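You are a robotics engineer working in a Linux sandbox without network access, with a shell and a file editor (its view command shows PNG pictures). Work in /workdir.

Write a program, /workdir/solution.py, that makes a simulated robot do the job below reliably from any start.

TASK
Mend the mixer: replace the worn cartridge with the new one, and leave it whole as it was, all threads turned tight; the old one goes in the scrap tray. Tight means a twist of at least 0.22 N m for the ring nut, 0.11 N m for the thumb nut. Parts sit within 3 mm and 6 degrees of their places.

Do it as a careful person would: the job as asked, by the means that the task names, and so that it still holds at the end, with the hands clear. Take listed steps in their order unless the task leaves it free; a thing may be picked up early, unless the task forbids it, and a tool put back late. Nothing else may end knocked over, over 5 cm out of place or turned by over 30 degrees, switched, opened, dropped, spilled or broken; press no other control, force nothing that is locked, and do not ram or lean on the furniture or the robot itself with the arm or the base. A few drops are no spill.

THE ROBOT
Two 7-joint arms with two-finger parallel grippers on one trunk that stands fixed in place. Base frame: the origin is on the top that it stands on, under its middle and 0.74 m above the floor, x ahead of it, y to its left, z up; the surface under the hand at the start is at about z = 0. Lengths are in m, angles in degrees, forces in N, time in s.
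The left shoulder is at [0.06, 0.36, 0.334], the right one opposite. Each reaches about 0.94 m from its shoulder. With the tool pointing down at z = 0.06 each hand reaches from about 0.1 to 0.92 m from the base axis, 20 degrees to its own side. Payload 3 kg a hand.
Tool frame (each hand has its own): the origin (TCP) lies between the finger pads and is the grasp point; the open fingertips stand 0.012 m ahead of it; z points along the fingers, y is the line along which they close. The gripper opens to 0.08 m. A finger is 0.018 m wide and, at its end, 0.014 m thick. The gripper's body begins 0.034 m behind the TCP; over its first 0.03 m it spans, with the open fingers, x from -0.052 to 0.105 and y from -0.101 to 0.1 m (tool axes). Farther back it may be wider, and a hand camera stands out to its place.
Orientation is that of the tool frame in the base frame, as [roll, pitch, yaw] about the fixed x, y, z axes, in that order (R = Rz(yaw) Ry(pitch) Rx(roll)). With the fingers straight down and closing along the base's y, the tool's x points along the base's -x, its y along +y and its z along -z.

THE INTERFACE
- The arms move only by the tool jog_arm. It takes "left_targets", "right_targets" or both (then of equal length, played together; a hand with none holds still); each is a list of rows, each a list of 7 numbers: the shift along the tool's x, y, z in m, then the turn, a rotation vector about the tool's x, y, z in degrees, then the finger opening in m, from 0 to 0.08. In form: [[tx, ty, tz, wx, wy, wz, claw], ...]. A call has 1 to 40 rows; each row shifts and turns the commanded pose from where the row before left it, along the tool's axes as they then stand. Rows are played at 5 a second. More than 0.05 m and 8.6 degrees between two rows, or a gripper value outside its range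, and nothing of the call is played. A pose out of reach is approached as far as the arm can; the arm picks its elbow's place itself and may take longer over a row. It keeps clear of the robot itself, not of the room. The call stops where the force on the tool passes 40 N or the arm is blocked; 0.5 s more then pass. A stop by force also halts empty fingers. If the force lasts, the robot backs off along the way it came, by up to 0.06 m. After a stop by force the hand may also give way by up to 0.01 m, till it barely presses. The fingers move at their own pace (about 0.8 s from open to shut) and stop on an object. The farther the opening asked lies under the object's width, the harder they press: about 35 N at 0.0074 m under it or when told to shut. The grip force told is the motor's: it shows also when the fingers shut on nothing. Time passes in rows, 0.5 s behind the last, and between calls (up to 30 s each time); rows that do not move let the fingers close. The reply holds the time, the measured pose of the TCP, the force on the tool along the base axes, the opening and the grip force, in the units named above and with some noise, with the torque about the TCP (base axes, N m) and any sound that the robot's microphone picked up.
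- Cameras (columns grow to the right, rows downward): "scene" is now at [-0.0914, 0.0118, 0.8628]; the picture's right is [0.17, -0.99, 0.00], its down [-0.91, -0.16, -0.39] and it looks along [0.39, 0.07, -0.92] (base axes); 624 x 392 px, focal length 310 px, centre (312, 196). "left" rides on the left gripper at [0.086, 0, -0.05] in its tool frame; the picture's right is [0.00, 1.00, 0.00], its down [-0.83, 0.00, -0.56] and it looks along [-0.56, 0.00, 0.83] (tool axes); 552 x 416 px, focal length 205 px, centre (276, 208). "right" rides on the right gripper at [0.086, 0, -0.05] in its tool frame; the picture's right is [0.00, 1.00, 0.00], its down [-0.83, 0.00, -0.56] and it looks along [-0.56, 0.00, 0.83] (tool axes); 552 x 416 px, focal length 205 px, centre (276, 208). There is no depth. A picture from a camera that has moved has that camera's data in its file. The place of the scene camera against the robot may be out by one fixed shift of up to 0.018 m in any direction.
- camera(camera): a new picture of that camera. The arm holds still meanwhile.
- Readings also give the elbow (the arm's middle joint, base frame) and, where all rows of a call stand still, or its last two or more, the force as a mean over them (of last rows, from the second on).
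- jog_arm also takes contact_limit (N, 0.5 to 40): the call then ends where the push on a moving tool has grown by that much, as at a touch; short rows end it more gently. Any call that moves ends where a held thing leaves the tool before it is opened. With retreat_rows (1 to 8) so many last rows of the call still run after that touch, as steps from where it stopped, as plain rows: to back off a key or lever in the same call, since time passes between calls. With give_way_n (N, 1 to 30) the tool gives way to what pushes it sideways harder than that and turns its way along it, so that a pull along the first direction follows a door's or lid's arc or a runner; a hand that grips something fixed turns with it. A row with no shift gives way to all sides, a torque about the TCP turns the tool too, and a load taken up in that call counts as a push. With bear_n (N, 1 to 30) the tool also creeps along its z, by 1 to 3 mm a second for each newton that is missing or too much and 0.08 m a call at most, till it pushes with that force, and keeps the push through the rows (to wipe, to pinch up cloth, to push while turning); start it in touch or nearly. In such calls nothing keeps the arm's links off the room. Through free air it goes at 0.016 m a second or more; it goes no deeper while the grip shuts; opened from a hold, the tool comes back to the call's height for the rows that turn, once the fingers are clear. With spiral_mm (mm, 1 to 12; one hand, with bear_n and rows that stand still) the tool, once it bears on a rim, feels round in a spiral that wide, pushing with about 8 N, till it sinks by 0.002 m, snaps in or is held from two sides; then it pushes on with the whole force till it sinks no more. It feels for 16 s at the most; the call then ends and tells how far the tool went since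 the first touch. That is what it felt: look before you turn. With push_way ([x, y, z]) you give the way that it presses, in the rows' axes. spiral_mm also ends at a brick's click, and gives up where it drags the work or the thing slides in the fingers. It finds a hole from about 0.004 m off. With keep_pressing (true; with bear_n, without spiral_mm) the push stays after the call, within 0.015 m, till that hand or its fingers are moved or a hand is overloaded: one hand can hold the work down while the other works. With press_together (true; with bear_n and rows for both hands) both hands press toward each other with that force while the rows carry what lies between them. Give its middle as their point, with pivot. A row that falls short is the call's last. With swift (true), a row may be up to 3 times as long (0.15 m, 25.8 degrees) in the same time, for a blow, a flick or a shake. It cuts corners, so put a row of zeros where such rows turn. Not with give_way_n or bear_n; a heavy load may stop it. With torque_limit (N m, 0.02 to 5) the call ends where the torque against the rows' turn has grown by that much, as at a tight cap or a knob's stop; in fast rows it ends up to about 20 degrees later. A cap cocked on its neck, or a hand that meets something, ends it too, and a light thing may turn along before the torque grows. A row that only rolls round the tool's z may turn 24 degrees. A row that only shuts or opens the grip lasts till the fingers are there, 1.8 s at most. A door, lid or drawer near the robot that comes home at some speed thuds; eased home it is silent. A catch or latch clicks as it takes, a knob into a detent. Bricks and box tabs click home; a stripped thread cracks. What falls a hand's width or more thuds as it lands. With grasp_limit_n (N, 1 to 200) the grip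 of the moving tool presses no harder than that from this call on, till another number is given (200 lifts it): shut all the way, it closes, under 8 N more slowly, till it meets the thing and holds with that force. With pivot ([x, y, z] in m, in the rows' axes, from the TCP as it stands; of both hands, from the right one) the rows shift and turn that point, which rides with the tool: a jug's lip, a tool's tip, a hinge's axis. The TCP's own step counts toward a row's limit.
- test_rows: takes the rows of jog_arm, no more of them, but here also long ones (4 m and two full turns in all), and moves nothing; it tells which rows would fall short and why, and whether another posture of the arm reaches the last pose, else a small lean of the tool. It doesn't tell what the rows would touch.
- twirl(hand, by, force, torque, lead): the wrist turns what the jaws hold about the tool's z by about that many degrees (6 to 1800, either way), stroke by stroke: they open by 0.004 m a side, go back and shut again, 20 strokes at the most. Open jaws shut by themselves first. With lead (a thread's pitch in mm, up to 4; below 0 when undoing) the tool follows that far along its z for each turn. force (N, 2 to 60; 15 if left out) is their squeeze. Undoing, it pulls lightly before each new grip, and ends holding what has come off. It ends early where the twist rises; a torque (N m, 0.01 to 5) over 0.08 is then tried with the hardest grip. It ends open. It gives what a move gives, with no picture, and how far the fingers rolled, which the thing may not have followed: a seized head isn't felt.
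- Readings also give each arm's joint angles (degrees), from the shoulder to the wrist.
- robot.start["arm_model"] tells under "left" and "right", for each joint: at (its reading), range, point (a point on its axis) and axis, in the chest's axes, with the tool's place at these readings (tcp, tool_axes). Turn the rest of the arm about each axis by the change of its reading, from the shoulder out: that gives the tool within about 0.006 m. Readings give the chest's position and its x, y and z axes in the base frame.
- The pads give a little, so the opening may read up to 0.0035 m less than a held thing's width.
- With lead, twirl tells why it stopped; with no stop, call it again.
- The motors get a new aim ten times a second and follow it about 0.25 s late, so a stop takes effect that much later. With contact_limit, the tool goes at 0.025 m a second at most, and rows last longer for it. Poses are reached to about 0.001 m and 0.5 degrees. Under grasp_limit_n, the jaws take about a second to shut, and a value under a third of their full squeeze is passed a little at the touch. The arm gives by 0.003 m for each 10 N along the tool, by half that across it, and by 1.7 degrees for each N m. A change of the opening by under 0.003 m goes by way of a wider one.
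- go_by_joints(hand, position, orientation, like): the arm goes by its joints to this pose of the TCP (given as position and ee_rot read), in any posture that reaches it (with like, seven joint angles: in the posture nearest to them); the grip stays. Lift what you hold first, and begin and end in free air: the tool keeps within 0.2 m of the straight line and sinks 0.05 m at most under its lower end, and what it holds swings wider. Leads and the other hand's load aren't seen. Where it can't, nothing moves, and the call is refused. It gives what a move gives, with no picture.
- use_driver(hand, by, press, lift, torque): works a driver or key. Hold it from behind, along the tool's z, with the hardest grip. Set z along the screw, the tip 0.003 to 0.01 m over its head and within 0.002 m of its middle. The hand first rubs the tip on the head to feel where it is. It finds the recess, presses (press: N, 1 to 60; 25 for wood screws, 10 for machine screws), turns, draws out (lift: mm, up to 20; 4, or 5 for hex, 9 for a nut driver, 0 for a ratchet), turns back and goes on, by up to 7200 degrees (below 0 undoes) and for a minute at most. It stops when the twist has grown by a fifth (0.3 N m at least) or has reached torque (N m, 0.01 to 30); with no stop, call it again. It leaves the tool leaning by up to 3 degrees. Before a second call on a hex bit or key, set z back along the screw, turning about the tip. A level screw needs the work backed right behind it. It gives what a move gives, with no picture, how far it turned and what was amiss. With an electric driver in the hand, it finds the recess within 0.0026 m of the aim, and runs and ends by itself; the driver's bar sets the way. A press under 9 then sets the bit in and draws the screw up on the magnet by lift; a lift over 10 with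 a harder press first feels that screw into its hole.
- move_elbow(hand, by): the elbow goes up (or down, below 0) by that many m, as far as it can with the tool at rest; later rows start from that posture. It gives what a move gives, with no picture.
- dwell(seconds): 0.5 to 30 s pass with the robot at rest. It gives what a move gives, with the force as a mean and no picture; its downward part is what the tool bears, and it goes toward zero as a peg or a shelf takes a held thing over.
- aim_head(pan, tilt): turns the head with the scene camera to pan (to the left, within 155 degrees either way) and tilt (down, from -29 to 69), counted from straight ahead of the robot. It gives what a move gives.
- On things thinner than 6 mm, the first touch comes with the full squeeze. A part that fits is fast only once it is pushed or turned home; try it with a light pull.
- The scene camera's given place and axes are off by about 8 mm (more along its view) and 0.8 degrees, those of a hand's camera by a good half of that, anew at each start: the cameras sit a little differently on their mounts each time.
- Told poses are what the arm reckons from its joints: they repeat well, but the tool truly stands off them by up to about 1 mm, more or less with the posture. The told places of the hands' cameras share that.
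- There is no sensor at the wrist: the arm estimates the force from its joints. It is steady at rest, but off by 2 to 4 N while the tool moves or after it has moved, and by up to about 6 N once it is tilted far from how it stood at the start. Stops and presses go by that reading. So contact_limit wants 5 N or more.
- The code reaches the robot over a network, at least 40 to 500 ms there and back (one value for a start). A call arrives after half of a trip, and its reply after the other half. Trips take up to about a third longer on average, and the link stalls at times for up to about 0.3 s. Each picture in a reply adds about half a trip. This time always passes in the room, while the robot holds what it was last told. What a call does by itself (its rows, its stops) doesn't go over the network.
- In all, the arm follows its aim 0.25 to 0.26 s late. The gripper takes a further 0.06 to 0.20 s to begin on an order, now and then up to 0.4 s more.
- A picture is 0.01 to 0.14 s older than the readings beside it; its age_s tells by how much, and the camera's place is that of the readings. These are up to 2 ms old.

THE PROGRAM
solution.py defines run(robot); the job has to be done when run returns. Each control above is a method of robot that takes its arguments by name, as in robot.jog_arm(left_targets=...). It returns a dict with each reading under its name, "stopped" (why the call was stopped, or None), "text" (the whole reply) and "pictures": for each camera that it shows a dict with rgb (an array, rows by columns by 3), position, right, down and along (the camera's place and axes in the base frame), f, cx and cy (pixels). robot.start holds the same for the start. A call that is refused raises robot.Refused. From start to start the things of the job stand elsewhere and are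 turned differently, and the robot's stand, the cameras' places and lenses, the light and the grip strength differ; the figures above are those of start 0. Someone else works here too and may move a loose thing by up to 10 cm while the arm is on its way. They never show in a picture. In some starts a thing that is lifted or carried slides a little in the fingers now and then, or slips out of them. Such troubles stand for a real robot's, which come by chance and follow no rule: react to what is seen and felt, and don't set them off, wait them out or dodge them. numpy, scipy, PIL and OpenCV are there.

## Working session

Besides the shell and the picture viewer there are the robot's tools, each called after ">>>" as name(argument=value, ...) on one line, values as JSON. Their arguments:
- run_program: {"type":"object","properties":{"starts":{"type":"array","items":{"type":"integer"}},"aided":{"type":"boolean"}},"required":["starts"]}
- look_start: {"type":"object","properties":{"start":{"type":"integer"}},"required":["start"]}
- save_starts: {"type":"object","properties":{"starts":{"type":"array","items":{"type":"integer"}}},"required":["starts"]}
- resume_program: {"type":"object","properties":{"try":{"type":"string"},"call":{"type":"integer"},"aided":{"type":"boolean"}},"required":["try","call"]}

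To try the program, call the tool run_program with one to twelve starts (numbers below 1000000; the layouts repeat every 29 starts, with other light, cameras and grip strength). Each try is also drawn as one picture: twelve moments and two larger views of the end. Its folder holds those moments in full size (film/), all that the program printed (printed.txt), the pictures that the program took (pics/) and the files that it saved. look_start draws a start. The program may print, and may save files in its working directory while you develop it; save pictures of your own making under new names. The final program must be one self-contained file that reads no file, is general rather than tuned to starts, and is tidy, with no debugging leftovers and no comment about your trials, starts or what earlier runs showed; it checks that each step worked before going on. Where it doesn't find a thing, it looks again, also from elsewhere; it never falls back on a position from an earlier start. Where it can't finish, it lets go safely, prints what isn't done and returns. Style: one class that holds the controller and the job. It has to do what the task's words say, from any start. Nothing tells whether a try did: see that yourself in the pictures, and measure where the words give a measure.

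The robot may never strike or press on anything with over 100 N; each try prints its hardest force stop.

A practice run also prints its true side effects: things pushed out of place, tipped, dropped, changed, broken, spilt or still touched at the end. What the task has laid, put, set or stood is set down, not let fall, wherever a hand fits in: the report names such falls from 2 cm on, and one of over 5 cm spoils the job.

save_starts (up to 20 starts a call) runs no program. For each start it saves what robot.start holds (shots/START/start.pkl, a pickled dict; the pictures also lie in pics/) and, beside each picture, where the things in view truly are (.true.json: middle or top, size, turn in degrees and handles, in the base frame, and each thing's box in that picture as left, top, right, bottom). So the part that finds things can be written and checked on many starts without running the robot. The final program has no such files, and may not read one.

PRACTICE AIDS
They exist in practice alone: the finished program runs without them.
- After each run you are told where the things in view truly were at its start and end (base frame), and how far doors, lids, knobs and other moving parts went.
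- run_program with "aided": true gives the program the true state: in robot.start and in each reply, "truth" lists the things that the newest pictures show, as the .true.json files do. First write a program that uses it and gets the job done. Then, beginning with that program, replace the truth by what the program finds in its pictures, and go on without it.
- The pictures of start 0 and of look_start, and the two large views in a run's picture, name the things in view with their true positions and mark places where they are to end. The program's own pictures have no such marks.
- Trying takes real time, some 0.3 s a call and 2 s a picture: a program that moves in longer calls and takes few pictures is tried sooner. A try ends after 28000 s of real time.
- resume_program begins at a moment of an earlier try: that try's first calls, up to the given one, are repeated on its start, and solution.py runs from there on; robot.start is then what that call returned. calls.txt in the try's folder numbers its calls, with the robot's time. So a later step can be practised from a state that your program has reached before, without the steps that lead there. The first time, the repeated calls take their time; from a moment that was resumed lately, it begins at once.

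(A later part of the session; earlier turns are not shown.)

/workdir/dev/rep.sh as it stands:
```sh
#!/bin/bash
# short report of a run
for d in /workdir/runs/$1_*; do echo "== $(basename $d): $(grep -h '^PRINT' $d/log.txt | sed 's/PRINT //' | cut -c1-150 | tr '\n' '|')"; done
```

>>> run_program(starts=[29,30,31,32,33,34,35,36,37,38,39,40], aided=true)

```text
start 29: the program ran to its end; ended at 944 s after 393 calls; force stops 1, the hardest at 40 N; side effects: none; picture: runs/038_start29/film.png
truly, at the start (base frame, m): new cartridge middle [0.257, 0.005, 0.04], turned 62.0 degrees; dome cover middle [0.322, 0.13, 0.123], turned -90.0 degrees; mixer handle middle [0.289, 0.13, 0.156], turned -90.0 degrees; thumb nut middle [0.322, 0.13, 0.174], turned -90.0 degrees; scrap top [0.264, -0.135, 0.004], turned -78.0 degrees; leaflet middle [0.569, 0.02, 0.133], turned -82.0 degrees; scrap tray middle [0.264, -0.135, 0.014], turned -78.0 degrees
truly, at the end (base frame, m): dome cover middle [0.322, 0.13, 0.123], turned -90.0 degrees; mixer handle middle [0.289, 0.13, 0.156], turned -90.0 degrees; thumb nut middle [0.322, 0.13, 0.174], turned 119.0 degrees; worn cartridge middle [0.278, -0.118, 0.044], turned -90.0 degrees; scrap top [0.264, -0.135, 0.004], turned -78.0 degrees; leaflet middle [0.569, 0.02, 0.133], turned -82.0 degrees; scrap tray middle [0.264, -0.135, 0.014], turned -78.0 degrees
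The mixer is mended.
t 944.1 pictures 48 lowest elbow (0.461, 0.2579, -0.1329) cpu 73

start 30: the program ran to its end; ended at 2586 s after 1057 calls; force stops 0; side effects: none; picture: runs/038_start30/film.png
truly, at the start (base frame, m): new cartridge middle [0.315, 0.185, 0.04], turned 5.0 degrees; dome cover middle [0.372, 0.08, 0.123], turned -90.0 degrees; mixer handle middle [0.339, 0.08, 0.156], turned -90.0 degrees; thumb nut middle [0.372, 0.08, 0.174], turned -90.0 degrees; scrap top [0.407, -0.203, 0.004], turned 179.0 degrees; leaflet middle [0.538, 0.189, 0.133], turned -83.0 degrees
truly, at the end (base frame, m): new cartridge middle [0.372, 0.08, 0.133], turned -65.0 degrees; dome cover middle [0.372, 0.08, 0.123], turned -79.0 degrees; mixer handle middle [0.339, 0.08, 0.156], turned -91.0 degrees; thumb nut middle [0.372, 0.08, 0.174], turned -76.0 degrees; worn cartridge middle [0.395, -0.111, 0.013], turned -97.0 degrees; scrap top [0.407, -0.204, 0.004], turned 179.0 degrees; leaflet middle [0.538, 0.189, 0.133], turned -83.0 degrees; scrap tray middle [0.407, -0.204, 0.014], turned 179.0 degrees
Giving up: 6 attempts failed. Not done: leave the worn cartridge in the tray.
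t 2585.6 pictures 147 lowest elbow (0.347, 0.3308, -0.542) cpu 181

start 31: the program ran to its end; ended at 917 s after 364 calls; force stops 0; side effects: none; picture: runs/038_start31/film.png
truly, at the start (base frame, m): new cartridge middle [0.283, 0.123, 0.04], turned 86.0 degrees; dome cover middle [0.322, 0.23, 0.123], turned -90.0 degrees; mixer handle middle [0.289, 0.23, 0.156], turned -90.0 degrees; thumb nut middle [0.322, 0.23, 0.174], turned -90.0 degrees; scrap top [0.182, -0.03, 0.004], turned -47.0 degrees; leaflet middle [0.541, 0.289, 0.133], turned -84.0 degrees
truly, at the end (base frame, m): dome cover middle [0.322, 0.23, 0.123], turned 0.0 degrees; mixer handle middle [0.289, 0.23, 0.156], turned -90.0 degrees; thumb nut middle [0.322, 0.23, 0.174], turned -60.0 degrees; worn cartridge middle [0.184, -0.029, 0.044], turned -90.0 degrees; scrap top [0.182, -0.03, 0.004], turned -47.0 degrees; leaflet middle [0.541, 0.289, 0.133], turned -84.0 degrees; scrap tray middle [0.182, -0.03, 0.014], turned -47.0 degrees
The mixer is mended.
t 917.4 pictures 41 lowest elbow (0.493, -0.0042, -0.0821) cpu 51

start 32: the program ran to its end; ended at 917 s after 368 calls; force stops 0; side effects: none; picture: runs/038_start32/film.png
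truly, at the start (base frame, m): new cartridge middle [0.423, 0.04, 0.04], turned -84.0 degrees; dome cover middle [0.322, 0.18, 0.123], turned -90.0 degrees; mixer handle middle [0.289, 0.18, 0.156], turned -90.0 degrees; thumb nut middle [0.322, 0.18, 0.174], turned -90.0 degrees; scrap top [0.345, -0.16, 0.004], turned -65.0 degrees; leaflet middle [0.553, 0.307, 0.133], turned -102.0 degrees
truly, at the end (base frame, m): new cartridge middle [0.322, 0.18, 0.133], turned -125.0 degrees; dome cover middle [0.322, 0.18, 0.123], turned -90.0 degrees; mixer handle middle [0.289, 0.18, 0.156], turned -90.0 degrees; thumb nut middle [0.322, 0.18, 0.174], turned -30.0 degrees; worn cartridge middle [0.349, -0.16, 0.044], turned -90.0 degrees; scrap top [0.345, -0.16, 0.004], turned -65.0 degrees; leaflet middle [0.553, 0.307, 0.133], turned -102.0 degrees
The mixer is mended.
t 917.0 pictures 41 lowest elbow (0.4982, -0.041, -0.0958) cpu 47

start 33: the program ran to its end; ended at 914 s after 356 calls; force stops 1, the hardest at 40 N; side effects: none; picture: runs/038_start33/film.png
truly, at the start (base frame, m): new cartridge middle [0.219, 0.066, 0.04], turned 121.0 degrees; dome cover middle [0.322, 0.18, 0.123], turned -90.0 degrees; mixer handle middle [0.289, 0.18, 0.156], turned -90.0 degrees; thumb nut middle [0.322, 0.18, 0.174], turned -90.0 degrees; scrap top [0.334, -0.072, 0.004], turned -86.0 degrees; leaflet middle [0.569, 0.089, 0.133], turned -80.0 degrees
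truly, at the end (base frame, m): new cartridge middle [0.322, 0.18, 0.133], turned 71.0 degrees; dome cover middle [0.322, 0.18, 0.123], turned -168.0 degrees; mixer handle middle [0.289, 0.18, 0.156], turned -90.0 degrees; thumb nut middle [0.322, 0.18, 0.174], turned -82.0 degrees; worn cartridge middle [0.336, -0.071, 0.044], turned -90.0 degrees; scrap top [0.334, -0.072, 0.004], turned -86.0 degrees; leaflet middle [0.569, 0.089, 0.133], turned -80.0 degrees; scrap tray middle [0.334, -0.072, 0.014], turned -86.0 degrees
The mixer is mended.
t 913.6 pictures 43 lowest elbow (0.5261, 0.3051, -0.2611) cpu 53

start 34: the program ran to its end; ended at 923 s after 365 calls; force stops 0; side effects: none; picture: runs/038_start34/film.png
truly, at the start (base frame, m): new cartridge middle [0.337, 0.074, 0.04], turned 30.0 degrees; dome cover middle [0.372, 0.18, 0.123], turned -90.0 degrees; mixer handle middle [0.339, 0.18, 0.156], turned -90.0 degrees; thumb nut middle [0.372, 0.18, 0.174], turned -90.0 degrees; scrap top [0.247, -0.104, 0.004], turned -67.0 degrees; leaflet middle [0.6, 0.193, 0.133], turned -92.0 degrees
truly, at the end (base frame, m): new cartridge middle [0.372, 0.18, 0.133], turned -41.0 degrees; dome cover middle [0.372, 0.18, 0.123], turned -90.0 degrees; mixer handle middle [0.339, 0.181, 0.156], turned -91.0 degrees; thumb nut middle [0.372, 0.18, 0.174], turned -100.0 degrees; worn cartridge middle [0.265, -0.1, 0.044], turned -90.0 degrees; scrap top [0.247, -0.104, 0.004], turned -67.0 degrees; leaflet middle [0.6, 0.193, 0.133], turned -92.0 degrees
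The mixer is mended.
t 922.8 pictures 41 lowest elbow (0.4909, 0.0021, -0.0801) cpu 49

start 35: the program ran to its end; ended at 936 s after 372 calls; force stops 1, the hardest at 40 N; side effects: none; picture: runs/038_start35/film.png
truly, at the start (base frame, m): new cartridge middle [0.285, 0.158, 0.04], turned -177.0 degrees; dome cover middle [0.372, 0.08, 0.123], turned -90.0 degrees; mixer handle middle [0.339, 0.08, 0.156], turned -90.0 degrees; thumb nut middle [0.372, 0.08, 0.174], turned -90.0 degrees; scrap top [0.251, -0.168, 0.004], turned -99.0 degrees; leaflet middle [0.645, 0.169, 0.133], turned -93.0 degrees
truly, at the end (base frame, m): dome cover middle [0.372, 0.08, 0.123], turned -90.0 degrees; mixer handle middle [0.339, 0.08, 0.156], turned -89.0 degrees; thumb nut middle [0.372, 0.08, 0.174], turned -76.0 degrees; worn cartridge middle [0.24, -0.175, 0.044], turned -57.0 degrees; scrap top [0.251, -0.168, 0.004], turned -99.0 degrees; leaflet middle [0.645, 0.169, 0.133], turned -93.0 degrees; scrap tray middle [0.251, -0.168, 0.014], turned -99.0 degrees
The mixer is mended.
t 936.4 pictures 43 lowest elbow (0.518, 0.3051, -0.4731) cpu 50

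start 36: the program ran to its end; ended at 893 s after 359 calls; force stops 0; side effects: none; picture: runs/038_start36/film.png
truly, at the start (base frame, m): new cartridge middle [0.439, -0.051, 0.04], turned 99.0 degrees; dome cover middle [0.372, 0.08, 0.123], turned -90.0 degrees; mixer handle middle [0.339, 0.08, 0.156], turned -90.0 degrees; thumb nut middle [0.372, 0.08, 0.174], turned -90.0 degrees; scrap top [0.267, -0.088, 0.004], turned -123.0 degrees; leaflet middle [0.634, -0.009, 0.133], turned -82.0 degrees
truly, at the end (base frame, m): new cartridge middle [0.372, 0.08, 0.133], turned 108.0 degrees; dome cover middle [0.372, 0.08, 0.123], turned -90.0 degrees; mixer handle middle [0.339, 0.08, 0.156], turned -90.0 degrees; thumb nut middle [0.372, 0.08, 0.174], turned -119.0 degrees; worn cartridge middle [0.27, -0.088, 0.044], turned -91.0 degrees; scrap top [0.267, -0.088, 0.004], turned -123.0 degrees; leaflet middle [0.634, -0.009, 0.133], turned -82.0 degrees; scrap tray middle [0.267, -0.088, 0.014], turned -123.0 degrees
The mixer is mended.
t 892.9 pictures 46 lowest elbow (0.469, 0.263, -0.1431) cpu 60

start 37: the program ran to its end; ended at 945 s after 370 calls; force stops 0; side effects: none; picture: runs/038_start37/film.png
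truly, at the start (base frame, m): new cartridge middle [0.474, 0.044, 0.04], turned 83.0 degrees; dome cover middle [0.372, 0.08, 0.123], turned -90.0 degrees; mixer handle middle [0.339, 0.08, 0.156], turned -90.0 degrees; thumb nut middle [0.372, 0.08, 0.174], turned -90.0 degrees; scrap top [0.176, -0.147, 0.004], turned -83.0 degrees; leaflet middle [0.641, 0.091, 0.133], turned -96.0 degrees
truly, at the end (base frame, m): new cartridge middle [0.372, 0.08, 0.133], turned -68.0 degrees; dome cover middle [0.372, 0.08, 0.123], turned -90.0 degrees; mixer handle middle [0.339, 0.08, 0.156], turned -90.0 degrees; thumb nut middle [0.372, 0.08, 0.174], turned -55.0 degrees; worn cartridge middle [0.199, -0.138, 0.044], turned -28.0 degrees; scrap top [0.176, -0.147, 0.004], turned -83.0 degrees; leaflet middle [0.641, 0.091, 0.133], turned -96.0 degrees; scrap tray middle [0.176, -0.147, 0.014], turned -83.0 degrees
The mixer is mended.
t 944.7 pictures 45 lowest elbow (0.5041, 0.3369, -0.3261) cpu 53

start 38: the program ran to its end; ended at 1514 s after 640 calls; force stops 1, the hardest at 40 N; side effects: none; picture: runs/038_start38/film.png
truly, at the start (base frame, m): new cartridge middle [0.181, 0.039, 0.04], turned 35.0 degrees; dome cover middle [0.322, 0.13, 0.123], turned -90.0 degrees; mixer handle middle [0.289, 0.13, 0.156], turned -90.0 degrees; thumb nut middle [0.322, 0.13, 0.174], turned -90.0 degrees; scrap top [0.425, -0.103, 0.004], turned -100.0 degrees; leaflet middle [0.571, 0.266, 0.133], turned -84.0 degrees; scrap tray middle [0.425, -0.103, 0.014], turned -100.0 degrees
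truly, at the end (base frame, m): new cartridge middle [0.322, 0.13, 0.133], turned -26.0 degrees; dome cover middle [0.322, 0.13, 0.123], turned -99.0 degrees; mixer handle middle [0.163, 0.378, 0.011], turned 167.0 degrees; thumb nut middle [0.27, -0.029, 0.009], turned -88.0 degrees; worn cartridge middle [0.427, -0.101, 0.044], turned -90.0 degrees; scrap top [0.425, -0.103, 0.004], turned -100.0 degrees; leaflet middle [0.571, 0.266, 0.133], turned -84.0 degrees; scrap tray middle [0.425, -0.103, 0.014], turned -100.0 degrees
Giving up: 6 attempts failed. Not done: fit the handle; fit the thumb nut; leave the worn cartridge in the tray.
t 1513.9 pictures 109 lowest elbow (0.28, 0.1797, -0.0611) cpu 329

start 39: the program ran to its end; ended at 946 s after 361 calls; force stops 0; side effects: none; picture: runs/038_start39/film.png
truly, at the start (base frame, m): new cartridge middle [0.364, -0.004, 0.04], turned -109.0 degrees; dome cover middle [0.372, 0.18, 0.123], turned -90.0 degrees; mixer handle middle [0.339, 0.18, 0.156], turned -90.0 degrees; thumb nut middle [0.372, 0.18, 0.174], turned -90.0 degrees; scrap top [0.237, -0.111, 0.004], turned -75.0 degrees; leaflet middle [0.597, 0.243, 0.133], turned -92.0 degrees
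truly, at the end (base frame, m): new cartridge middle [0.372, 0.18, 0.133], turned -109.0 degrees; dome cover middle [0.372, 0.18, 0.123], turned -50.0 degrees; mixer handle middle [0.339, 0.18, 0.156], turned -90.0 degrees; thumb nut middle [0.372, 0.18, 0.174], turned -100.0 degrees; worn cartridge middle [0.251, -0.09, 0.044], turned -90.0 degrees; scrap top [0.237, -0.111, 0.004], turned -75.0 degrees; leaflet middle [0.597, 0.243, 0.133], turned -92.0 degrees
The mixer is mended.
t 946.1 pictures 41 lowest elbow (0.492, -0.0021, -0.0811) cpu 49

start 40: the program ran to its end; ended at 2324 s after 1003 calls; force stops 0; side effects: none; picture: runs/038_start40/film.png
truly, at the start (base frame, m): new cartridge middle [0.334, -0.001, 0.04], turned 127.0 degrees; dome cover middle [0.322, 0.18, 0.123], turned -90.0 degrees; mixer handle middle [0.289, 0.18, 0.156], turned -90.0 degrees; thumb nut middle [0.322, 0.18, 0.174], turned -90.0 degrees; scrap top [0.303, -0.16, 0.004], turned -59.0 degrees; leaflet middle [0.573, 0.153, 0.133], turned -100.0 degrees
truly, at the end (base frame, m): new cartridge middle [0.322, 0.18, 0.133], turned 128.0 degrees; dome cover middle [0.322, 0.18, 0.123], turned -47.0 degrees; mixer handle middle [0.289, 0.18, 0.156], turned -90.0 degrees; thumb nut middle [0.322, 0.18, 0.174], turned -80.0 degrees; worn cartridge middle [0.295, -0.068, 0.012], turned -68.0 degrees; scrap top [0.303, -0.16, 0.004], turned -59.0 degrees; leaflet middle [0.573, 0.153, 0.133], turned -100.0 degrees
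Giving up: 6 attempts failed. Not done: leave the worn cartridge in the tray.
t 2323.4 pictures 136 lowest elbow (0.458, 0.3388, -0.476) cpu 175
```

```bash
cd /workdir/dev; ./rep.sh 038; cd ../runs; grep -n "force" 038_start{29,33,35,38}/log.txt | cut -c1-260; awk '/^remove worn/,/^install ring/' 038_start30/log.txt | cut -c1-230 | head -120
```

```text
== 038_start29: Trouble: the hand did not arrive: stopped in row 3 (right hand): the force on the tool passed its limit at 40 N (the readings are from after the stop)|Trouble: the handle is no longer where it was.|The mixer is mended.|t 944.1 pictures 48 lowest elbow (0.461, 0.2579, -0.1329) cpu 73|
== 038_start30: Trouble: the ring nut slipped out of the fingers.|Trouble: the worn cartridge slipped out of the fingers.|Trouble: the ring nut slipped out of the fingers.|Trouble: there is no room to take the worn cartridge.|Trouble: there is no room to take the worn cartridge.|Trouble: there is no room to take the worn cartridge.|Trouble: there is no room to take the worn cartridge.|Trouble: there is no room to take the worn cartridge.|Trouble: there is no room to take the worn cartridge.|Giving up: 6 attempts failed. Not done: leave the worn cartridge in the tray.|t 2585.6 pictures 147 lowest elbow (0.347, 0.3308, -0.542) cpu 181|
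== 038_start31: The mixer is mended.|t 917.4 pictures 41 lowest elbow (0.493, -0.0042, -0.0821) cpu 51|
== 038_start32: The mixer is mended.|t 917.0 pictures 41 lowest elbow (0.4982, -0.041, -0.0958) cpu 47|
== 038_start33: Trouble: the dome cover slipped out of the fingers.|The mixer is mended.|t 913.6 pictures 43 lowest elbow (0.5261, 0.3051, -0.2611) cpu 53|
== 038_start34: The mixer is mended.|t 922.8 pictures 41 lowest elbow (0.4909, 0.0021, -0.0801) cpu 49|
== 038_start35: The mixer is mended.|t 936.4 pictures 43 lowest elbow (0.518, 0.3051, -0.4731) cpu 50|
== 038_start36: Trouble: the handle is no longer where it was.|The mixer is mended.|t 892.9 pictures 46 lowest elbow (0.469, 0.263, -0.1431) cpu 60|
== 038_start37: The mixer is mended.|t 944.7 pictures 45 lowest elbow (0.5041, 0.3369, -0.3261) cpu 53|
== 038_start38: Trouble: the handle slipped out of the fingers.|Trouble: the ring nut slipped out of the fingers.|Trouble: the handle lies out of reach.|Trouble: the handle lies out of reach.|Trouble: the handle lies out of reach.|Trouble: the handle lies out of reach.|Trouble: the handle lies out of reach.|Trouble: the handle lies out of reach.|Giving up: 6 attempts failed. Not done: fit the handle; fit the thumb nut; leave the worn cartridge in the tray.|t 1513.9 pictures 109 lowest elbow (0.28, 0.1797, -0.0611) cpu 329|
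== 038_start39: The mixer is mended.|t 946.1 pictures 41 lowest elbow (0.492, -0.0021, -0.0811) cpu 49|
== 038_start40: Trouble: the worn cartridge slipped out of the fingers.|Trouble: the dome cover slipped out of the fingers.|Trouble: the worn cartridge slipped out of the fingers.|Trouble: there is no room to take the worn cartridge.|Trouble: there is no room to take the worn cartridge.|Trouble: there is no room to take the worn cartridge.|Trouble: there is no room to take the worn cartridge.|Trouble: there is no room to take the worn cartridge.|Giving up: 6 attempts failed. Not done: leave the worn cartridge in the tray.|t 2323.4 pictures 136 lowest elbow (0.458, 0.3388, -0.476) cpu 175|
038_start29/log.txt:27:    > twirl {'by': -840, 'force': 30, 'lead': -1.0} t=148.1 [  0.3216   0.1302   0.1824 119.6154  -1.1001] F=[-0.6, 0.3, -0.3] gap=0.0383 -840.0   
038_start29/log.txt:28:    > twirl {'by': -840, 'force': 30, 'lead': -1.0} t=171.6 [  0.3215   0.1296   0.1857 289.8096   1.1   ] F=[-0.8, 0.5, -1.4] gap=0.0244 -350.0   it has come off its thread and is still held
038_start29/log.txt:86:    > twirl {'by': -840, 'force': 30, 'lead': -1.5} t=341.6 [  0.3216   0.1306   0.1489 120.       0.    ] F=[1.0, -0.9, -0.2] gap=0.0076 -840.0   the grip shut on nothing
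038_start29/log.txt:87:    > jog_arm {} t=343.1 [  0.3215   0.1315   0.1483 119.9      0.    ] F=[0.9, -0.4, -0.1] gap=0.0079    stopped in row 3 (right hand): the force on the tool passed its limit at 40 N (the readings are from after the stop)
038_start29/log.txt:88:PRINT Trouble: the hand did not arrive: stopped in row 3 (right hand): the force on the tool passed its limit at 40 N (the readings are from after the stop); the commanded pose is now the measured one.
038_start29/log.txt:94:    > twirl {'by': -840, 'force': 30, 'lead': -1.5} t=366.4 [  0.3221   0.1307   0.147  290.      -0.1   ] F=[-0.6, -0.4, -2.3] gap=0.0393 -290.0   it has come off its thread and is still held
038_start29/log.txt:190:    > twirl {'by': 900, 'force': 25, 'torque': 0.36, 'lead': 1.5} t=566.5 [ 0.3215  0.1301  0.1412 -0.401  -0.3   ] F=[0.0, -0.3, -0.7] gap=0.0591 900.0   
038_start29/log.txt:328:    > twirl {'by': 900, 'force': 20, 'torque': 0.22, 'lead': 1.0} t=882.0 [ 0.3224  0.1302  0.1802 -0.7    -0.1   ] F=[-1.3, -0.5, -1.2] gap=0.0383 900.0   
038_start33/log.txt:27:    > twirl {'by': -840, 'force': 30, 'lead': -1.0} t=151.7 [  0.3223   0.1795   0.1822 119.4028   0.4   ] F=[-1.8, -0.3, -0.2] gap=0.0382 -840.0   
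038_start33/log.txt:28:    > twirl {'by': -840, 'force': 30, 'lead': -1.0} t=175.5 [  0.3221   0.1805   0.1857 289.2009  -0.5   ] F=[-0.6, 0.4, 0.3] gap=0.0246 -350.0   it has come off its thread and is still held
038_start33/log.txt:97:    > twirl {'by': -840, 'force': 30, 'lead': -1.5} t=366.8 [  0.3223   0.1798   0.1431 120.1073  -0.6   ] F=[-0.4, -0.4, -0.8] gap=0.0608 -840.0   
038_start33/log.txt:98:    > twirl {'by': -840, 'force': 30, 'lead': -1.5} t=391.4 [  0.3221   0.1805   0.1468 289.907    0.8   ] F=[-0.9, 1.4, -1.8] gap=0.0398 -350.0   it has come off its thread and is still held
038_start33/log.txt:192:    > twirl {'by': 900, 'force': 25, 'torque': 0.36, 'lead': 1.5} t=598.5 [ 0.3225  0.1797  0.141  -0.4    -0.3   ] F=[0.6, 1.1, 1.0] gap=0.0601 900.0   
038_start33/log.txt:196:    > jog_arm {} t=645.6 [  0.3226   0.1788   0.1404 109.2005  -0.1   ] F=[1.1, 0.7, -0.8] gap=0.0382    stopped in row 1 (right hand): the force on the tool passed its limit at 40 N (the readings are from after the stop)
038_start33/log.txt:288:    > twirl {'by': 900, 'force': 20, 'torque': 0.22, 'lead': 1.0} t=845.4 [ 0.3222  0.1797  0.1793 -0.4969 -0.3   ] F=[-2.0, -0.4, 0.5] gap=0.0378 900.0   
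038_start35/log.txt:27:    > twirl {'by': -840, 'force': 30, 'lead': -1.0} t=154.0 [  0.3721   0.0803   0.1814 119.7988   0.1   ] F=[2.3, -0.1, 0.1] gap=0.0377 -840.0   
038_start35/log.txt:28:    > twirl {'by': -840, 'force': 30, 'lead': -1.0} t=177.7 [  0.3722   0.0799   0.186  280.1      0.    ] F=[0.8, -0.5, -0.2] gap=0.0237 -340.0   it has come off its thread and is still held
038_start35/log.txt:36:    > jog_arm {'contact_limit': 5} t=191.4 [  0.42    -0.0898   0.0124 209.9      0.    ] F=[1.3, 1.2, 0.6] gap=0.0237  TRUE rel [ 0.  -0.2 -3.4] tilt 0 yaw -75.0  stopped in row 8 (right hand): the force on the tool passed its limit at 
038_start35/log.txt:87:    > twirl {'by': -840, 'force': 30, 'lead': -1.5} t=357.6 [  0.3719   0.0805   0.1435 119.5998  -0.1   ] F=[2.0, -0.8, -1.2] gap=0.0607 -840.0   
038_start35/log.txt:88:    > twirl {'by': -840, 'force': 30, 'lead': -1.5} t=396.8 [  0.3724   0.0787   0.1479 279.9005   0.1   ] F=[0.8, 0.3, -1.1] gap=0.04 -520.0   it has come off its thread and is still held
038_start35/log.txt:192:    > twirl {'by': 900, 'force': 25, 'torque': 0.36, 'lead': 1.5} t=617.2 [ 0.3725  0.0802  0.1408 -0.699   0.2   ] F=[2.4, 0.2, -0.4] gap=0.0607 900.0   
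038_start35/log.txt:287:    > twirl {'by': 900, 'force': 20, 'torque': 0.22, 'lead': 1.0} t=853.5 [ 0.3716  0.0799  0.1797 -0.4031 -0.6   ] F=[1.9, -0.3, -0.1] gap=0.0377 900.0   
038_start38/log.txt:27:    > twirl {'by': -840, 'force': 30, 'lead': -1.0} t=158.7 [  0.3218   0.1301   0.182  118.9      0.    ] F=[1.0, -1.3, 1.7] gap=0.0381 -840.0   
038_start38/log.txt:28:    > twirl {'by': -840, 'force': 30, 'lead': -1.0} t=182.4 [  0.3217   0.1304   0.1858 288.8      0.    ] F=[0.4, -2.1, 0.5] gap=0.0243 -350.0   it has come off its thread and is still held
038_start38/log.txt:36:    > jog_arm {'contact_limit': 5} t=197.3 [  0.271   -0.0298   0.0123 180.2     -0.1   ] F=[0.6, -2.5, 1.4] gap=0.024  TRUE rel [-1.  -0.2 -3.3] tilt 0 yaw -88.0  stopped in row 8 (right hand): the force on the tool passed its limit at 
038_start38/log.txt:139:    > twirl {'by': -840, 'force': 30, 'lead': -1.5} t=523.4 [  0.322    0.1302   0.1448 120.3063  -0.4   ] F=[1.6, -0.3, 0.5] gap=0.0605 -840.0   
038_start38/log.txt:140:    > twirl {'by': -840, 'force': 30, 'lead': -1.5} t=549.4 [  0.3218   0.1296   0.1469 290.0998   0.1   ] F=[1.5, -1.9, -0.9] gap=0.04 -350.0   it has come off its thread and is still held
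038_start38/log.txt:244:    > twirl {'by': 900, 'force': 25, 'torque': 0.36, 'lead': 1.5} t=778.2 [0.3223 0.1299 0.1409 0.4019 1.1   ] F=[0.2, -0.3, 0.2] gap=0.0594 900.0   
remove worn cartridge t=443.3
  locate scrap tray t=443.3
    = approach [34: [ 0.4057 -0.2023  0.22   29.6854  0.    ] [ 0.4057 -0.2023  0.22   59.6854  0.    ]] -> 0  cpu 0.0
    picture 18 at [ 0.406 -0.203  0.22  29.7   -0.1  ]
        refine (0.75 lean 0 [ 0.4046 -0.2049  0.    ]) moved [ 0.4 -2.   0. ] turn -0.0
    = recheck scrap tray view -> True ERR [-2.4 -1.9 10.2] tilt None/0 cpu 0.0
    = refresh view -> False  cpu 0.1
    = locate -> None ERR [-2.4 -1.9 10.2] tilt None/0 cpu 0.3
  take_off worn cartridge t=450.9
    = approach [2: [ 0.3723  0.0797  0.15   -0.3146  0.    ] [  0.3723   0.0797   0.15   179.6854   0.    ]] 0.0600 -> 0  cpu 0.0
    > jog_arm {'contact_limit': 8} t=463.4 [ 0.373   0.0795  0.1501 -0.2993  0.2   ] F=[0.0, -0.7, 1.3] gap=0.0342    
    = feel_down 0.1500 8 -> 0.0001  cpu 0.0
    > jog_arm {'contact_limit': 35} t=468.4 [ 0.3722  0.0799  0.1578 -0.2995 -0.1   ] F=[-1.3, -1.5, 0.9] gap=0.0072  TRUE rel [ -0.2   0.1 -16.8] tilt 0 yaw -90.0  
    = take_off -> None  cpu 0.1
  set_down t=470.2
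    = spots 0 -> [1195: [ 0.4046 -0.2049  0.0618  0.      0.    ] [  0.4046  -0.2049   0.0618 -30.       0.    ]]  cpu 0.5
    > dwell {'seconds': 2} t=477.2 [ 0.3834 -0.0323  0.121  -0.3005 -0.3   ] F=[0.3, -1.2, 1.9] gap=0.0    
PRINT Trouble: the worn cartridge slipped out of the fingers.
remove worn cartridge t=478.7
  locate worn cartridge t=478.7
    = approach [36: [ 0.3849 -0.0338  0.22   -0.3146  0.    ] [ 0.3849 -0.0338  0.22   29.6854  0.    ]] -> 0  cpu 0.0
    picture 19 at [ 0.385 -0.034  0.22  -0.3    0.1  ]
    = candidates worn cartridge view [ 0.3849 -0.0338  0.0465] 0.1600 -> [13: (0.42 lean 90 [ 0.3554 -0.1074  0.0123]) (0.42 lean 90 [ 0.3554 -0.1074  0.0123])]  cpu 0.9
    examine worn cartridge lean 90 [ 0.3554 -0.1074  0.0123] t=482.8
      = approach [35: [ 0.3917 -0.112   0.11   -0.3146  0.    ] [ 0.3917 -0.112   0.11   29.6854  0.    ]] -> 0  cpu 0.0
      picture 20 at [ 0.392 -0.112  0.11  -0.3    0.1  ]
      = candidates worn cartridge view [ 0.3917 -0.112   0.0123] 0.0300 -> [12: (0.43 lean 90 [ 0.3553 -0.1066  0.0123]) (0.43 lean 90 [ 0.3553 -0.1066  0.0123])]  cpu 0.2
      = approach [35: [  0.3917  -0.112    0.11   119.6854   0.    ] [  0.3917  -0.112    0.11   149.6854   0.    ]] -> 0  cpu 0.0
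      picture 21 at [  0.391  -0.112   0.11  119.699  -0.1  ]
      = candidates worn cartridge view [ 0.3917 -0.112   0.0123] 0.0300 -> [12: (0.23 lean 90 [ 0.3563 -0.1069  0.0123]) (0.23 lean 90 [ 0.3563 -0.1069  0.0123])]  cpu 0.1
      = examine -> True ERR [-0.1 -0.6 -1.7] tilt 90/89 cpu 1.3
    = locate -> None ERR [-0.1 -0.6 -1.7] tilt 90/89 cpu 2.5
  = remove -> None  cpu 2.5
install new cartridge t=495.6
  locate new cartridge t=495.6
    = approach [36: [  0.3153   0.1848   0.22   119.6854   0.    ] [  0.3153   0.1848   0.22   149.6854   0.    ]] -> 0  cpu 0.0
    picture 22 at [  0.315   0.185   0.22  119.7    -0.3  ]
        refine (0.35 lean 0 [ 0.3153  0.184  -0.    ]) moved [ 0.  -0.7  0. ] turn -0.0
    = recheck new cartridge view -> True ERR [ 0.3 -1.  -0.7] tilt 0/0 cpu 0.0
    = refresh view -> False  cpu 0.0
    = locate -> None ERR [ 0.3 -1.  -0.7] tilt 0/0 cpu 0.2
  pick new cartridge t=504.8
    = grips new cartridge -> [58: [2: [ 0.3153  0.184   0.056  70.      0.    ] None] [2: [  0.3153   0.184    0.0613 -10.       0.    ] None]]  cpu 0.1
    = approach [58: [ 0.3153  0.184   0.056  70.      0.    ] [  0.3153   0.184    0.0613 -10.       0.    ]] 0.0576 -> 0  cpu 0.0
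    picture 23 at [ 0.315  0.184  0.113 70.     0.   ]
        refine (0.45 lean 0 [ 0.315   0.1843 -0.    ]) moved [-0.3  0.3  0. ] turn -0.0
    = recheck new cartridge view 1 -> True ERR [ 0.  -0.7 -0.7] tilt 0/0 cpu 0.0
    > jog_arm {'contact_limit': 8} t=520.3 [ 0.3148  0.1848  0.0559 70.      0.    ] F=[-0.2, 0.4, 1.7] gap=0.0339    
    = feel_down 0.0560 8 -> -0.0001  cpu 0.0
    = pick -> None  cpu 0.4
  put_on new cartridge t=527.2
    = approach [2: [ 0.3723  0.0797  0.1849 -0.3146  0.    ] [  0.3723   0.0797   0.1849 179.6854   0.    ]] 0.0000 -> 0  cpu 0.0
    picture 24 at [ 0.372  0.079  0.184 -0.1    0.   ]
        refine (0.43 lean 0 [0.3719 0.0799 0.129 ]) moved [-0.   0.1  0.4] turn -0.0
    > jog_arm {'contact_limit': 7} t=539.4 [ 0.3725  0.0795  0.1501 -0.1     0.    ] F=[-0.9, 0.2, 2.6] gap=0.0072  TRUE rel [ -0.5   0.5 -16.1] tilt 0 yaw -65.0  stopped in row 13 (right hand): TOUCH
    = put_on -> None  cpu 0.3
  seated new cartridge t=543.6
    = approach [36: [ 0.3723  0.0797  0.2236 -0.3146  0.    ] [ 0.3723  0.0797  0.2236 29.6854  0.    ]] -> 0  cpu 0.0
    picture 25 at [ 0.372  0.08   0.224 -0.499  0.2  ]
        refine (0.26 lean 0 [0.3723 0.0798 0.0933]) moved [ 0.   0.1 -0.7] turn -0.0
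    = seated -> True  cpu 0.2
  = install -> None  cpu 1.1
install ring nut t=547.7
```

```bash
cd /workdir/runs; awk '/^remove handle/,/^remove dome/' 038_start38/log.txt | cut -c1-230 | head -70; awk '/^install handle/,0' 038_start38/log.txt | grep -v unreachable | cut -c1-230 | head -60
```

```text
remove handle t=201.7
  take_off handle t=201.7
    = approach [2: [ 0.3212  0.1297  0.1575 -0.1328  0.    ] [  0.3212   0.1297   0.1575 179.8672   0.    ]] 0.0525 -> 0  cpu 0.0
    > jog_arm {'contact_limit': 8} t=217.3 [ 0.3213  0.13    0.1577 -0.1993 -0.2   ] F=[-0.7, -1.3, 1.0] gap=0.0621    
    = feel_down 0.1575 8 -> 0.0002  cpu 0.0
    > jog_arm {'contact_limit': 35} t=224.3 [ 0.321   0.1301  0.1648 -0.0997  0.1   ] F=[1.1, -2.6, -1.1] gap=0.0427  TRUE rel [-32.   -0.1  -1.8] tilt 0 yaw -90.0 pop 
    > dwell {'seconds': 2} t=229.7 [ 0.3208  0.1303  0.206  -0.0997  0.1   ] F=[0.6, 0.2, 0.6] gap=0.0    
PRINT Trouble: the handle slipped out of the fingers.
remove handle t=231.5
  locate handle t=231.5
    = approach [39: [ 0.2945  0.1303  0.22   -0.1328  0.    ] [ 0.2945  0.1303  0.2236 29.8672  0.    ]] -> 0  cpu 0.0
    picture 11 at [ 0.294  0.13   0.22  -0.2    0.   ]
    = candidates handle view [0.2945 0.1303 0.0252] 0.1600 -> [13: (0.40 lean 90 [ 0.4683 -0.004   0.02  ]) (0.40 lean 90 [ 0.4681 -0.0039  0.02  ])]  cpu 10.1
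    examine handle lean 90 [ 0.4683 -0.004   0.02  ] t=233.3
      = approach [36: [ 0.4395 -0.0134  0.11   -0.1328  0.    ] [  0.4395  -0.0134   0.11   -30.1328   0.    ]] -> 0  cpu 0.0
      picture 12 at [ 0.439 -0.013  0.11  -0.2    0.   ]
      = candidates handle view [ 0.4395 -0.0134  0.02  ] 0.0300 -> [12: (0.35 lean 90 [ 0.3984 -0.035   0.02  ]) (0.34 lean 90 [ 0.3925 -0.0354  0.02  ])]  cpu 1.0
      = approach [36: [  0.4395  -0.0134   0.11   119.8672   0.    ] [ 0.4395 -0.0134  0.11   89.8672  0.    ]] -> 0  cpu 0.0
      picture 13 at [  0.44   -0.014   0.11  119.9     0.1  ]
      = candidates handle view [ 0.4395 -0.0134  0.02  ] 0.0300 -> [12: (0.33 lean 90 [ 0.4245 -0.0439  0.02  ]) (0.33 lean 90 [ 0.4245 -0.0439  0.02  ])]  cpu 1.1
      = approach [36: [  0.4395  -0.0134   0.11   209.8672   0.    ] [  0.4395  -0.0134   0.1106 179.8672   0.    ]] -> 0  cpu 0.0
      picture 14 at [  0.44   -0.013   0.11  209.8     0.2  ]
      = candidates handle view [ 0.4395 -0.0134  0.02  ] 0.0300 -> [12: (0.31 lean 90 [ 0.4351 -0.0035  0.02  ]) (0.30 lean 90 [ 0.4292 -0.0303  0.02  ])]  cpu 0.9
      = examine -> False ERR [ 269.4 -387.5    9. ] tilt 178/90 cpu 10.9
    examine handle lean 90 [ 0.4681 -0.0039  0.02  ] t=262.7
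      = approach [36: [  0.4393  -0.0133   0.11   209.8672   0.    ] [  0.4393  -0.0133   0.1106 179.8672   0.    ]] -> 0  cpu 0.0
      picture 15 at [  0.439  -0.013   0.11  209.9     0.2  ]
      = candidates handle view [ 0.4393 -0.0133  0.02  ] 0.0300 -> [12: (0.26 lean 90 [ 0.4959 -0.0426  0.02  ]) (0.30 lean 90 [ 0.4043 -0.0258  0.02  ])]  cpu 1.2
      = approach [36: [  0.4393  -0.0133   0.11   -30.1328   0.    ] [ 0.4393 -0.0133  0.11   -0.1328  0.    ]] -> 0  cpu 0.1
      picture 16 at [  0.439  -0.014   0.11  -30.2     0.1  ]
      = candidates handle view [ 0.4393 -0.0133  0.02  ] 0.0300 -> [12: (0.37 lean 90 [ 0.4712 -0.0411  0.02  ]) (0.32 lean 90 [ 0.4022 -0.0298  0.02  ])]  cpu 1.0
      = approach [36: [ 0.4393 -0.0133  0.11   89.8672  0.    ] [ 0.4393 -0.0133  0.11   59.8672  0.    ]] -> 0  cpu 0.0
      picture 17 at [ 0.439 -0.013  0.11  90.     0.   ]
      = candidates handle view [ 0.4393 -0.0133  0.02  ] 0.0300 -> [12: (0.32 lean 90 [ 0.4911 -0.0339  0.02  ]) (0.30 lean 90 [ 0.4878 -0.063   0.02  ])]  cpu 1.1
      = examine -> False ERR [ 269.2 -387.5    9. ] tilt 178/90 cpu 12.1
    = approach [39: [  0.2945   0.1303   0.26   179.8672   0.    ] [  0.2945   0.1303   0.26   209.8672   0.    ]] -> 0  cpu 0.0
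    picture 18 at [  0.295   0.13    0.26  179.898  -0.3  ]
    = candidates handle view [0.2945 0.1303 0.0252] 0.2400 -> [13: (0.33 lean 90 [ 0.366  -0.0603  0.02  ]) (0.31 lean 90 [0.3599 0.1684 0.0323])]  cpu 14.0
    examine handle lean 90 [ 0.366  -0.0603  0.02  ] t=307.8
      = approach [34: [  0.4089  -0.0855   0.11   179.8672   0.    ] [  0.3489  -0.0853   0.11   -30.1328   0.    ]] -> 0  cpu 0.0
      picture 19 at [  0.409  -0.086   0.11  179.799   0.3  ]
      = candidates handle view [ 0.3489 -0.0853  0.02  ] 0.0300 -> [12: (0.17 lean 90 [ 0.3965 -0.06    0.024 ]) (0.13 lean 180 [ 0.3763 -0.1311  0.03  ])]  cpu 0.9
      = approach [34: [  0.3489  -0.0853   0.11   -30.1328   0.    ] [ 0.3489 -0.0853  0.11   -0.1328  0.    ]] -> 0  cpu 0.1
      picture 20 at [  0.349  -0.085   0.11  -30.3     0.   ]
      = candidates handle view [ 0.3489 -0.0853  0.02  ] 0.0300 -> [12: (0.18 lean 90 [ 0.3215 -0.1324  0.02  ]) (0.18 lean 90 [ 0.3333 -0.0502  0.02  ])]  cpu 1.2
      = approach [34: [ 0.3489 -0.0853  0.11   29.8672  0.    ] [ 0.3489 -0.0853  0.11   -0.1328  0.    ]] -> 0  cpu 0.0
      picture 21 at [ 0.349 -0.086  0.11  30.101  0.2  ]
      = candidates handle view [ 0.3489 -0.0853  0.02  ] 0.0300 -> [12: (0.27 lean 90 [ 0.3397 -0.0528  0.02  ]) (0.22 lean 90 [ 0.3561 -0.1369  0.02  ])]  cpu 1.0
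      = examine -> False ERR [ 187.6 -471.2    9. ] tilt 178/90 cpu 10.4
    examine handle lean 90 [0.3599 0.1684 0.0323] t=344.9
      = approach [40: [ 0.3744  0.1417  0.2236 59.8672  0.    ] [  0.3744   0.1417   0.1999 -30.1328   0.    ]] -> 0  cpu 0.0
      picture 22 at [ 0.374  0.142  0.224 59.801 -0.2  ]
      = candidates handle view [0.3744 0.1417 0.0323] 0.0300 -> [12: (0.17 lean 90 [0.3534 0.0807 0.0323]) (0.13 lean 0 [0.3645 0.0989 0.0123])]  cpu 0.6
      = approach [40: [  0.3744   0.1417   0.1842 179.8672   0.    ] [  0.4344   0.1416   0.143  179.8672   0.    ]] -> 0  cpu 0.0
      picture 23 at [  0.375   0.142   0.184 179.898   0.3  ]
      = candidates handle view [0.3744 0.1417 0.0323] 0.0300 -> [12: (0.25 lean 180 [0.3677 0.1285 0.0383]) (0.22 lean 90 [0.3639 0.1303 0.0323])]  cpu 0.9
      = approach [40: [  0.3744   0.1417   0.1999 -30.1328   0.    ] [  0.4046   0.1936   0.1319 239.8672   0.    ]] -> 0  cpu 0.0
      picture 24 at [  0.374   0.142   0.2   -30.001   0.3  ]
      = candidates handle view [0.3744 0.1417 0.0323] 0.0300 -> [12: (0.13 lean 90 [0.3468 0.1839 0.0323]) (0.12 lean 90 [0.3703 0.1899 0.0323])]  cpu 0.6
      = examine -> False ERR [ 209.  -243.9   21.3] tilt 178/90 cpu 8.5
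    examine handle lean 90 [0.1532 0.342  0.02  ] t=373.0
      unreachable [  0.23    0.329   0.11  149.867   0.   ]
      unreachable [  0.23    0.329   0.11  149.867   0.   ]
      = approach [6: [  0.23     0.3291   0.11   149.8672   0.    ] [  0.2646   0.309    0.11   149.8672 -20.    ]] -> 0  cpu 0.1
      picture 25 at [  0.23    0.329   0.11  149.7     0.2  ]
      = candidates handle view [0.1781 0.3592 0.02  ] 0.0300 -> [12: (0.39 lean 180 [0.1736 0.4075 0.026 ]) (0.39 lean 180 [0.1736 0.4076 0.026 ])]  cpu 0.6
      = approach [6: [  0.23     0.3291   0.11   149.8672   0.    ] [  0.2646   0.309    0.11   149.8672 -20.    ]] -> 0  cpu 0.0
      picture 26 at [  0.23    0.329   0.11  149.699  -0.2  ]
      = candidates handle view [0.1781 0.3592 0.02  ] 0.0300 -> [12: (0.40 lean 180 [0.1724 0.4083 0.026 ]) (0.40 lean 180 [0.1725 0.4082 0.026 ])]  cpu 1.0
      = examine -> True ERR [ 4.1 -7.4  7.8] tilt 178/178 cpu 3.8
install handle t=891.8
  locate handle t=891.8
    = approach [5: [  0.2185   0.2853   0.22   119.8672 -20.    ] [  0.2552   0.3218   0.22   149.8672 -20.    ]] -> 0  cpu 0.0
    picture 48 at [  0.218   0.285   0.22  120.134 -20.1  ]
        refine (0.41 lean 178 [0.1737 0.4027 0.0308]) moved [-4.6 -0.3  0. ] turn 4.2
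    = recheck handle view -> True ERR [ 1.9 -8.5  7.8] tilt 178/178 cpu 0.0
    = refresh view -> False  cpu 0.0
    = locate -> None ERR [ 1.9 -8.5  7.8] tilt 178/178 cpu 0.2
  pick handle t=899.5
    = grips handle -> [0: ]  cpu 0.0
    = approach [0: ] 0.0519 -> None  cpu 0.0
    shove handle t=901.1
      = pushes handle -> [41: [2: [  0.1931   0.3012   0.0354 180.     -30.    ] [-0.0171  0.0638  0.    ]] [2: [  0.1931   0.3012   0.0354 180.     -30.    ] [-0.0093  0.0348  0.    ]]]  cpu 1.4
      = approach [41: [  0.1931   0.3012   0.0354 180.     -30.    ] [  0.1931   0.3012   0.0354 180.     -30.    ]] 0.0500 -> 0  cpu 0.0
      > jog_arm {'contact_limit': 6} t=914.0 [  0.1917   0.3017   0.0355 179.85   -30.0003] F=[0.3, -2.5, -0.5] gap=0.0    
      = feel_down 0.0354 6 -> 0.0001  cpu 0.0
      > jog_arm {'contact_limit': 10} t=916.3 [  0.184    0.3307   0.0352 179.85   -30.0003] F=[0.1, -3.3, -1.0] gap=0.0    
      locate handle t=920.5
        = approach [5: [  0.2527   0.3221   0.22   149.8672 -20.    ] [  0.216    0.2856   0.22   119.8672 -20.    ]] -> 0  cpu 0.0
        picture 49 at [  0.253   0.322   0.22  149.9   -20.1  ]
        = candidates handle view [0.1668 0.3769 0.0263] 0.1600 -> [12: (0.32 lean 90 [0.1765 0.4109 0.02  ]) (0.32 lean 90 [0.1766 0.4108 0.02  ])]  cpu 5.8
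        examine handle lean 90 [0.1765 0.4109 0.02  ] t=924.0
          = approach [5: [  0.2701   0.3194   0.11   149.8672 -20.    ] [  0.2334   0.2829   0.1311 119.8672 -20.    ]] -> 0  cpu 0.0
          picture 50 at [  0.27    0.319   0.11  149.899 -19.7  ]
          = candidates handle view [0.1857 0.382  0.02  ] 0.0300 -> [12: (0.44 lean 180 [0.1766 0.4057 0.026 ]) (0.44 lean 180 [0.1767 0.4057 0.026 ])]  cpu 0.6
          = approach [5: [  0.2701   0.3194   0.11   149.8672 -20.    ] [  0.2334   0.2829   0.1311 119.8672 -20.    ]] -> 0  cpu 0.0
          picture 51 at [  0.27    0.319   0.11  149.869 -20.1  ]
          = candidates handle view [0.1857 0.382  0.02  ] 0.0300 -> [12: (0.44 lean 180 [0.1757 0.4061 0.026 ]) (0.44 lean 180 [0.1758 0.406  0.026 ])]  cpu 0.5
          = examine -> True ERR [-2.8 -1.   0.1] tilt 178/179 cpu 2.6
        = locate -> None ERR [-2.8 -1.   0.1] tilt 178/179 cpu 8.6
      = shove -> None  cpu 10.0
    = grips handle -> [0: ]  cpu 0.0
    = approach [0: ] 0.0450 -> None  cpu 0.0
    shove handle t=938.0
      = pushes handle -> [27: [2: [  0.1245   0.4629   0.0276 210.     -30.    ] [ 0.033  -0.0572  0.    ]] [2: [  0.1519   0.4477   0.0276 210.     -30.    ] [ 0.0171 -0.0638  0.    ]]]  cpu 1.3
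      = approach [27: [  0.1245   0.4629   0.0276 210.     -30.    ] [  0.1519   0.4477   0.0276 210.     -30.    ]] 0.0500 -> None  cpu 0.3
PRINT Trouble: the handle lies out of reach.
install handle t=948.4
  locate handle t=948.4
    = approach [5: [  0.2479   0.3228   0.22   149.8672 -20.    ] [  0.2112   0.2863   0.22   119.8672 -20.    ]] -> 0  cpu 0.0
    picture 52 at [  0.248   0.323   0.22  149.869 -20.1  ]
    = candidates handle view [0.1629 0.3842 0.0188] 0.1600 -> [12: (0.43 lean 180 [0.1728 0.4087 0.026 ]) (0.32 lean 90 [0.1762 0.4099 0.02  ])]  cpu 6.1
    examine handle lean 180 [0.1728 0.4087 0.026 ] t=950.9
      = approach [5: [  0.2502   0.3225   0.11   149.8672 -20.    ] [  0.2135   0.286    0.11   119.8672 -20.    ]] -> 0  cpu 0.0
      picture 53 at [  0.25    0.323   0.11  149.9   -19.7  ]
      = candidates handle view [0.1653 0.3836 0.0107] 0.0300 -> [12: (0.45 lean 180 [0.1759 0.4057 0.026 ]) (0.45 lean 180 [0.176  0.4057 0.026 ])]  cpu 0.4
      = approach [5: [  0.2502   0.3225   0.11   149.8672 -20.    ] [  0.2135   0.286    0.11   119.8672 -20.    ]] -> 0  cpu 0.0
      picture 54 at [  0.25    0.322   0.11  149.863 -20.1  ]
      = candidates handle view [0.1653 0.3836 0.0107] 0.0300 -> [12: (0.44 lean 180 [0.1756 0.406  0.026 ]) (0.44 lean 180 [0.1754 0.406  0.026 ])]  cpu 0.5
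      = examine -> True ERR [ 15.4 -13.4   8.7] tilt 178/179 cpu 2.3
    = locate -> None ERR [ 15.4 -13.4   8.7] tilt 178/179 cpu 8.6
  pick handle t=962.8
    = grips handle -> [0: ]  cpu 0.0
    = approach [0: ] 0.0530 -> None  cpu 0.0
    shove handle t=965.6
      = pushes handle -> [90: [2: [  0.2066   0.2962   0.036  180.     -30.    ] [-0.0171  0.0638  0.    ]] [2: [  0.2213   0.2412   0.0392 210.     -30.    ] [-0.0171  0.0638  0.    ]]]  cpu 1.7
      = approach [90: [  0.2066   0.2962   0.036  180.     -30.    ] [  0.2213   0.2412   0.0392 210.     -30.    ]] 0.0500 -> 0  cpu 0.0
      > jog_arm {'contact_limit': 6} t=976.6 [  0.2062   0.2963   0.0349 180.0006 -30.1006] F=[0.6, -3.1, 0.6] gap=0.0    
      = feel_down 0.0360 6 -> -0.0011  cpu 0.0
      > jog_arm {'contact_limit': 10} t=980.1 [  0.1892   0.3593   0.0367 179.9994 -30.2002] F=[0.5, -3.1, -0.2] gap=0.0    
```

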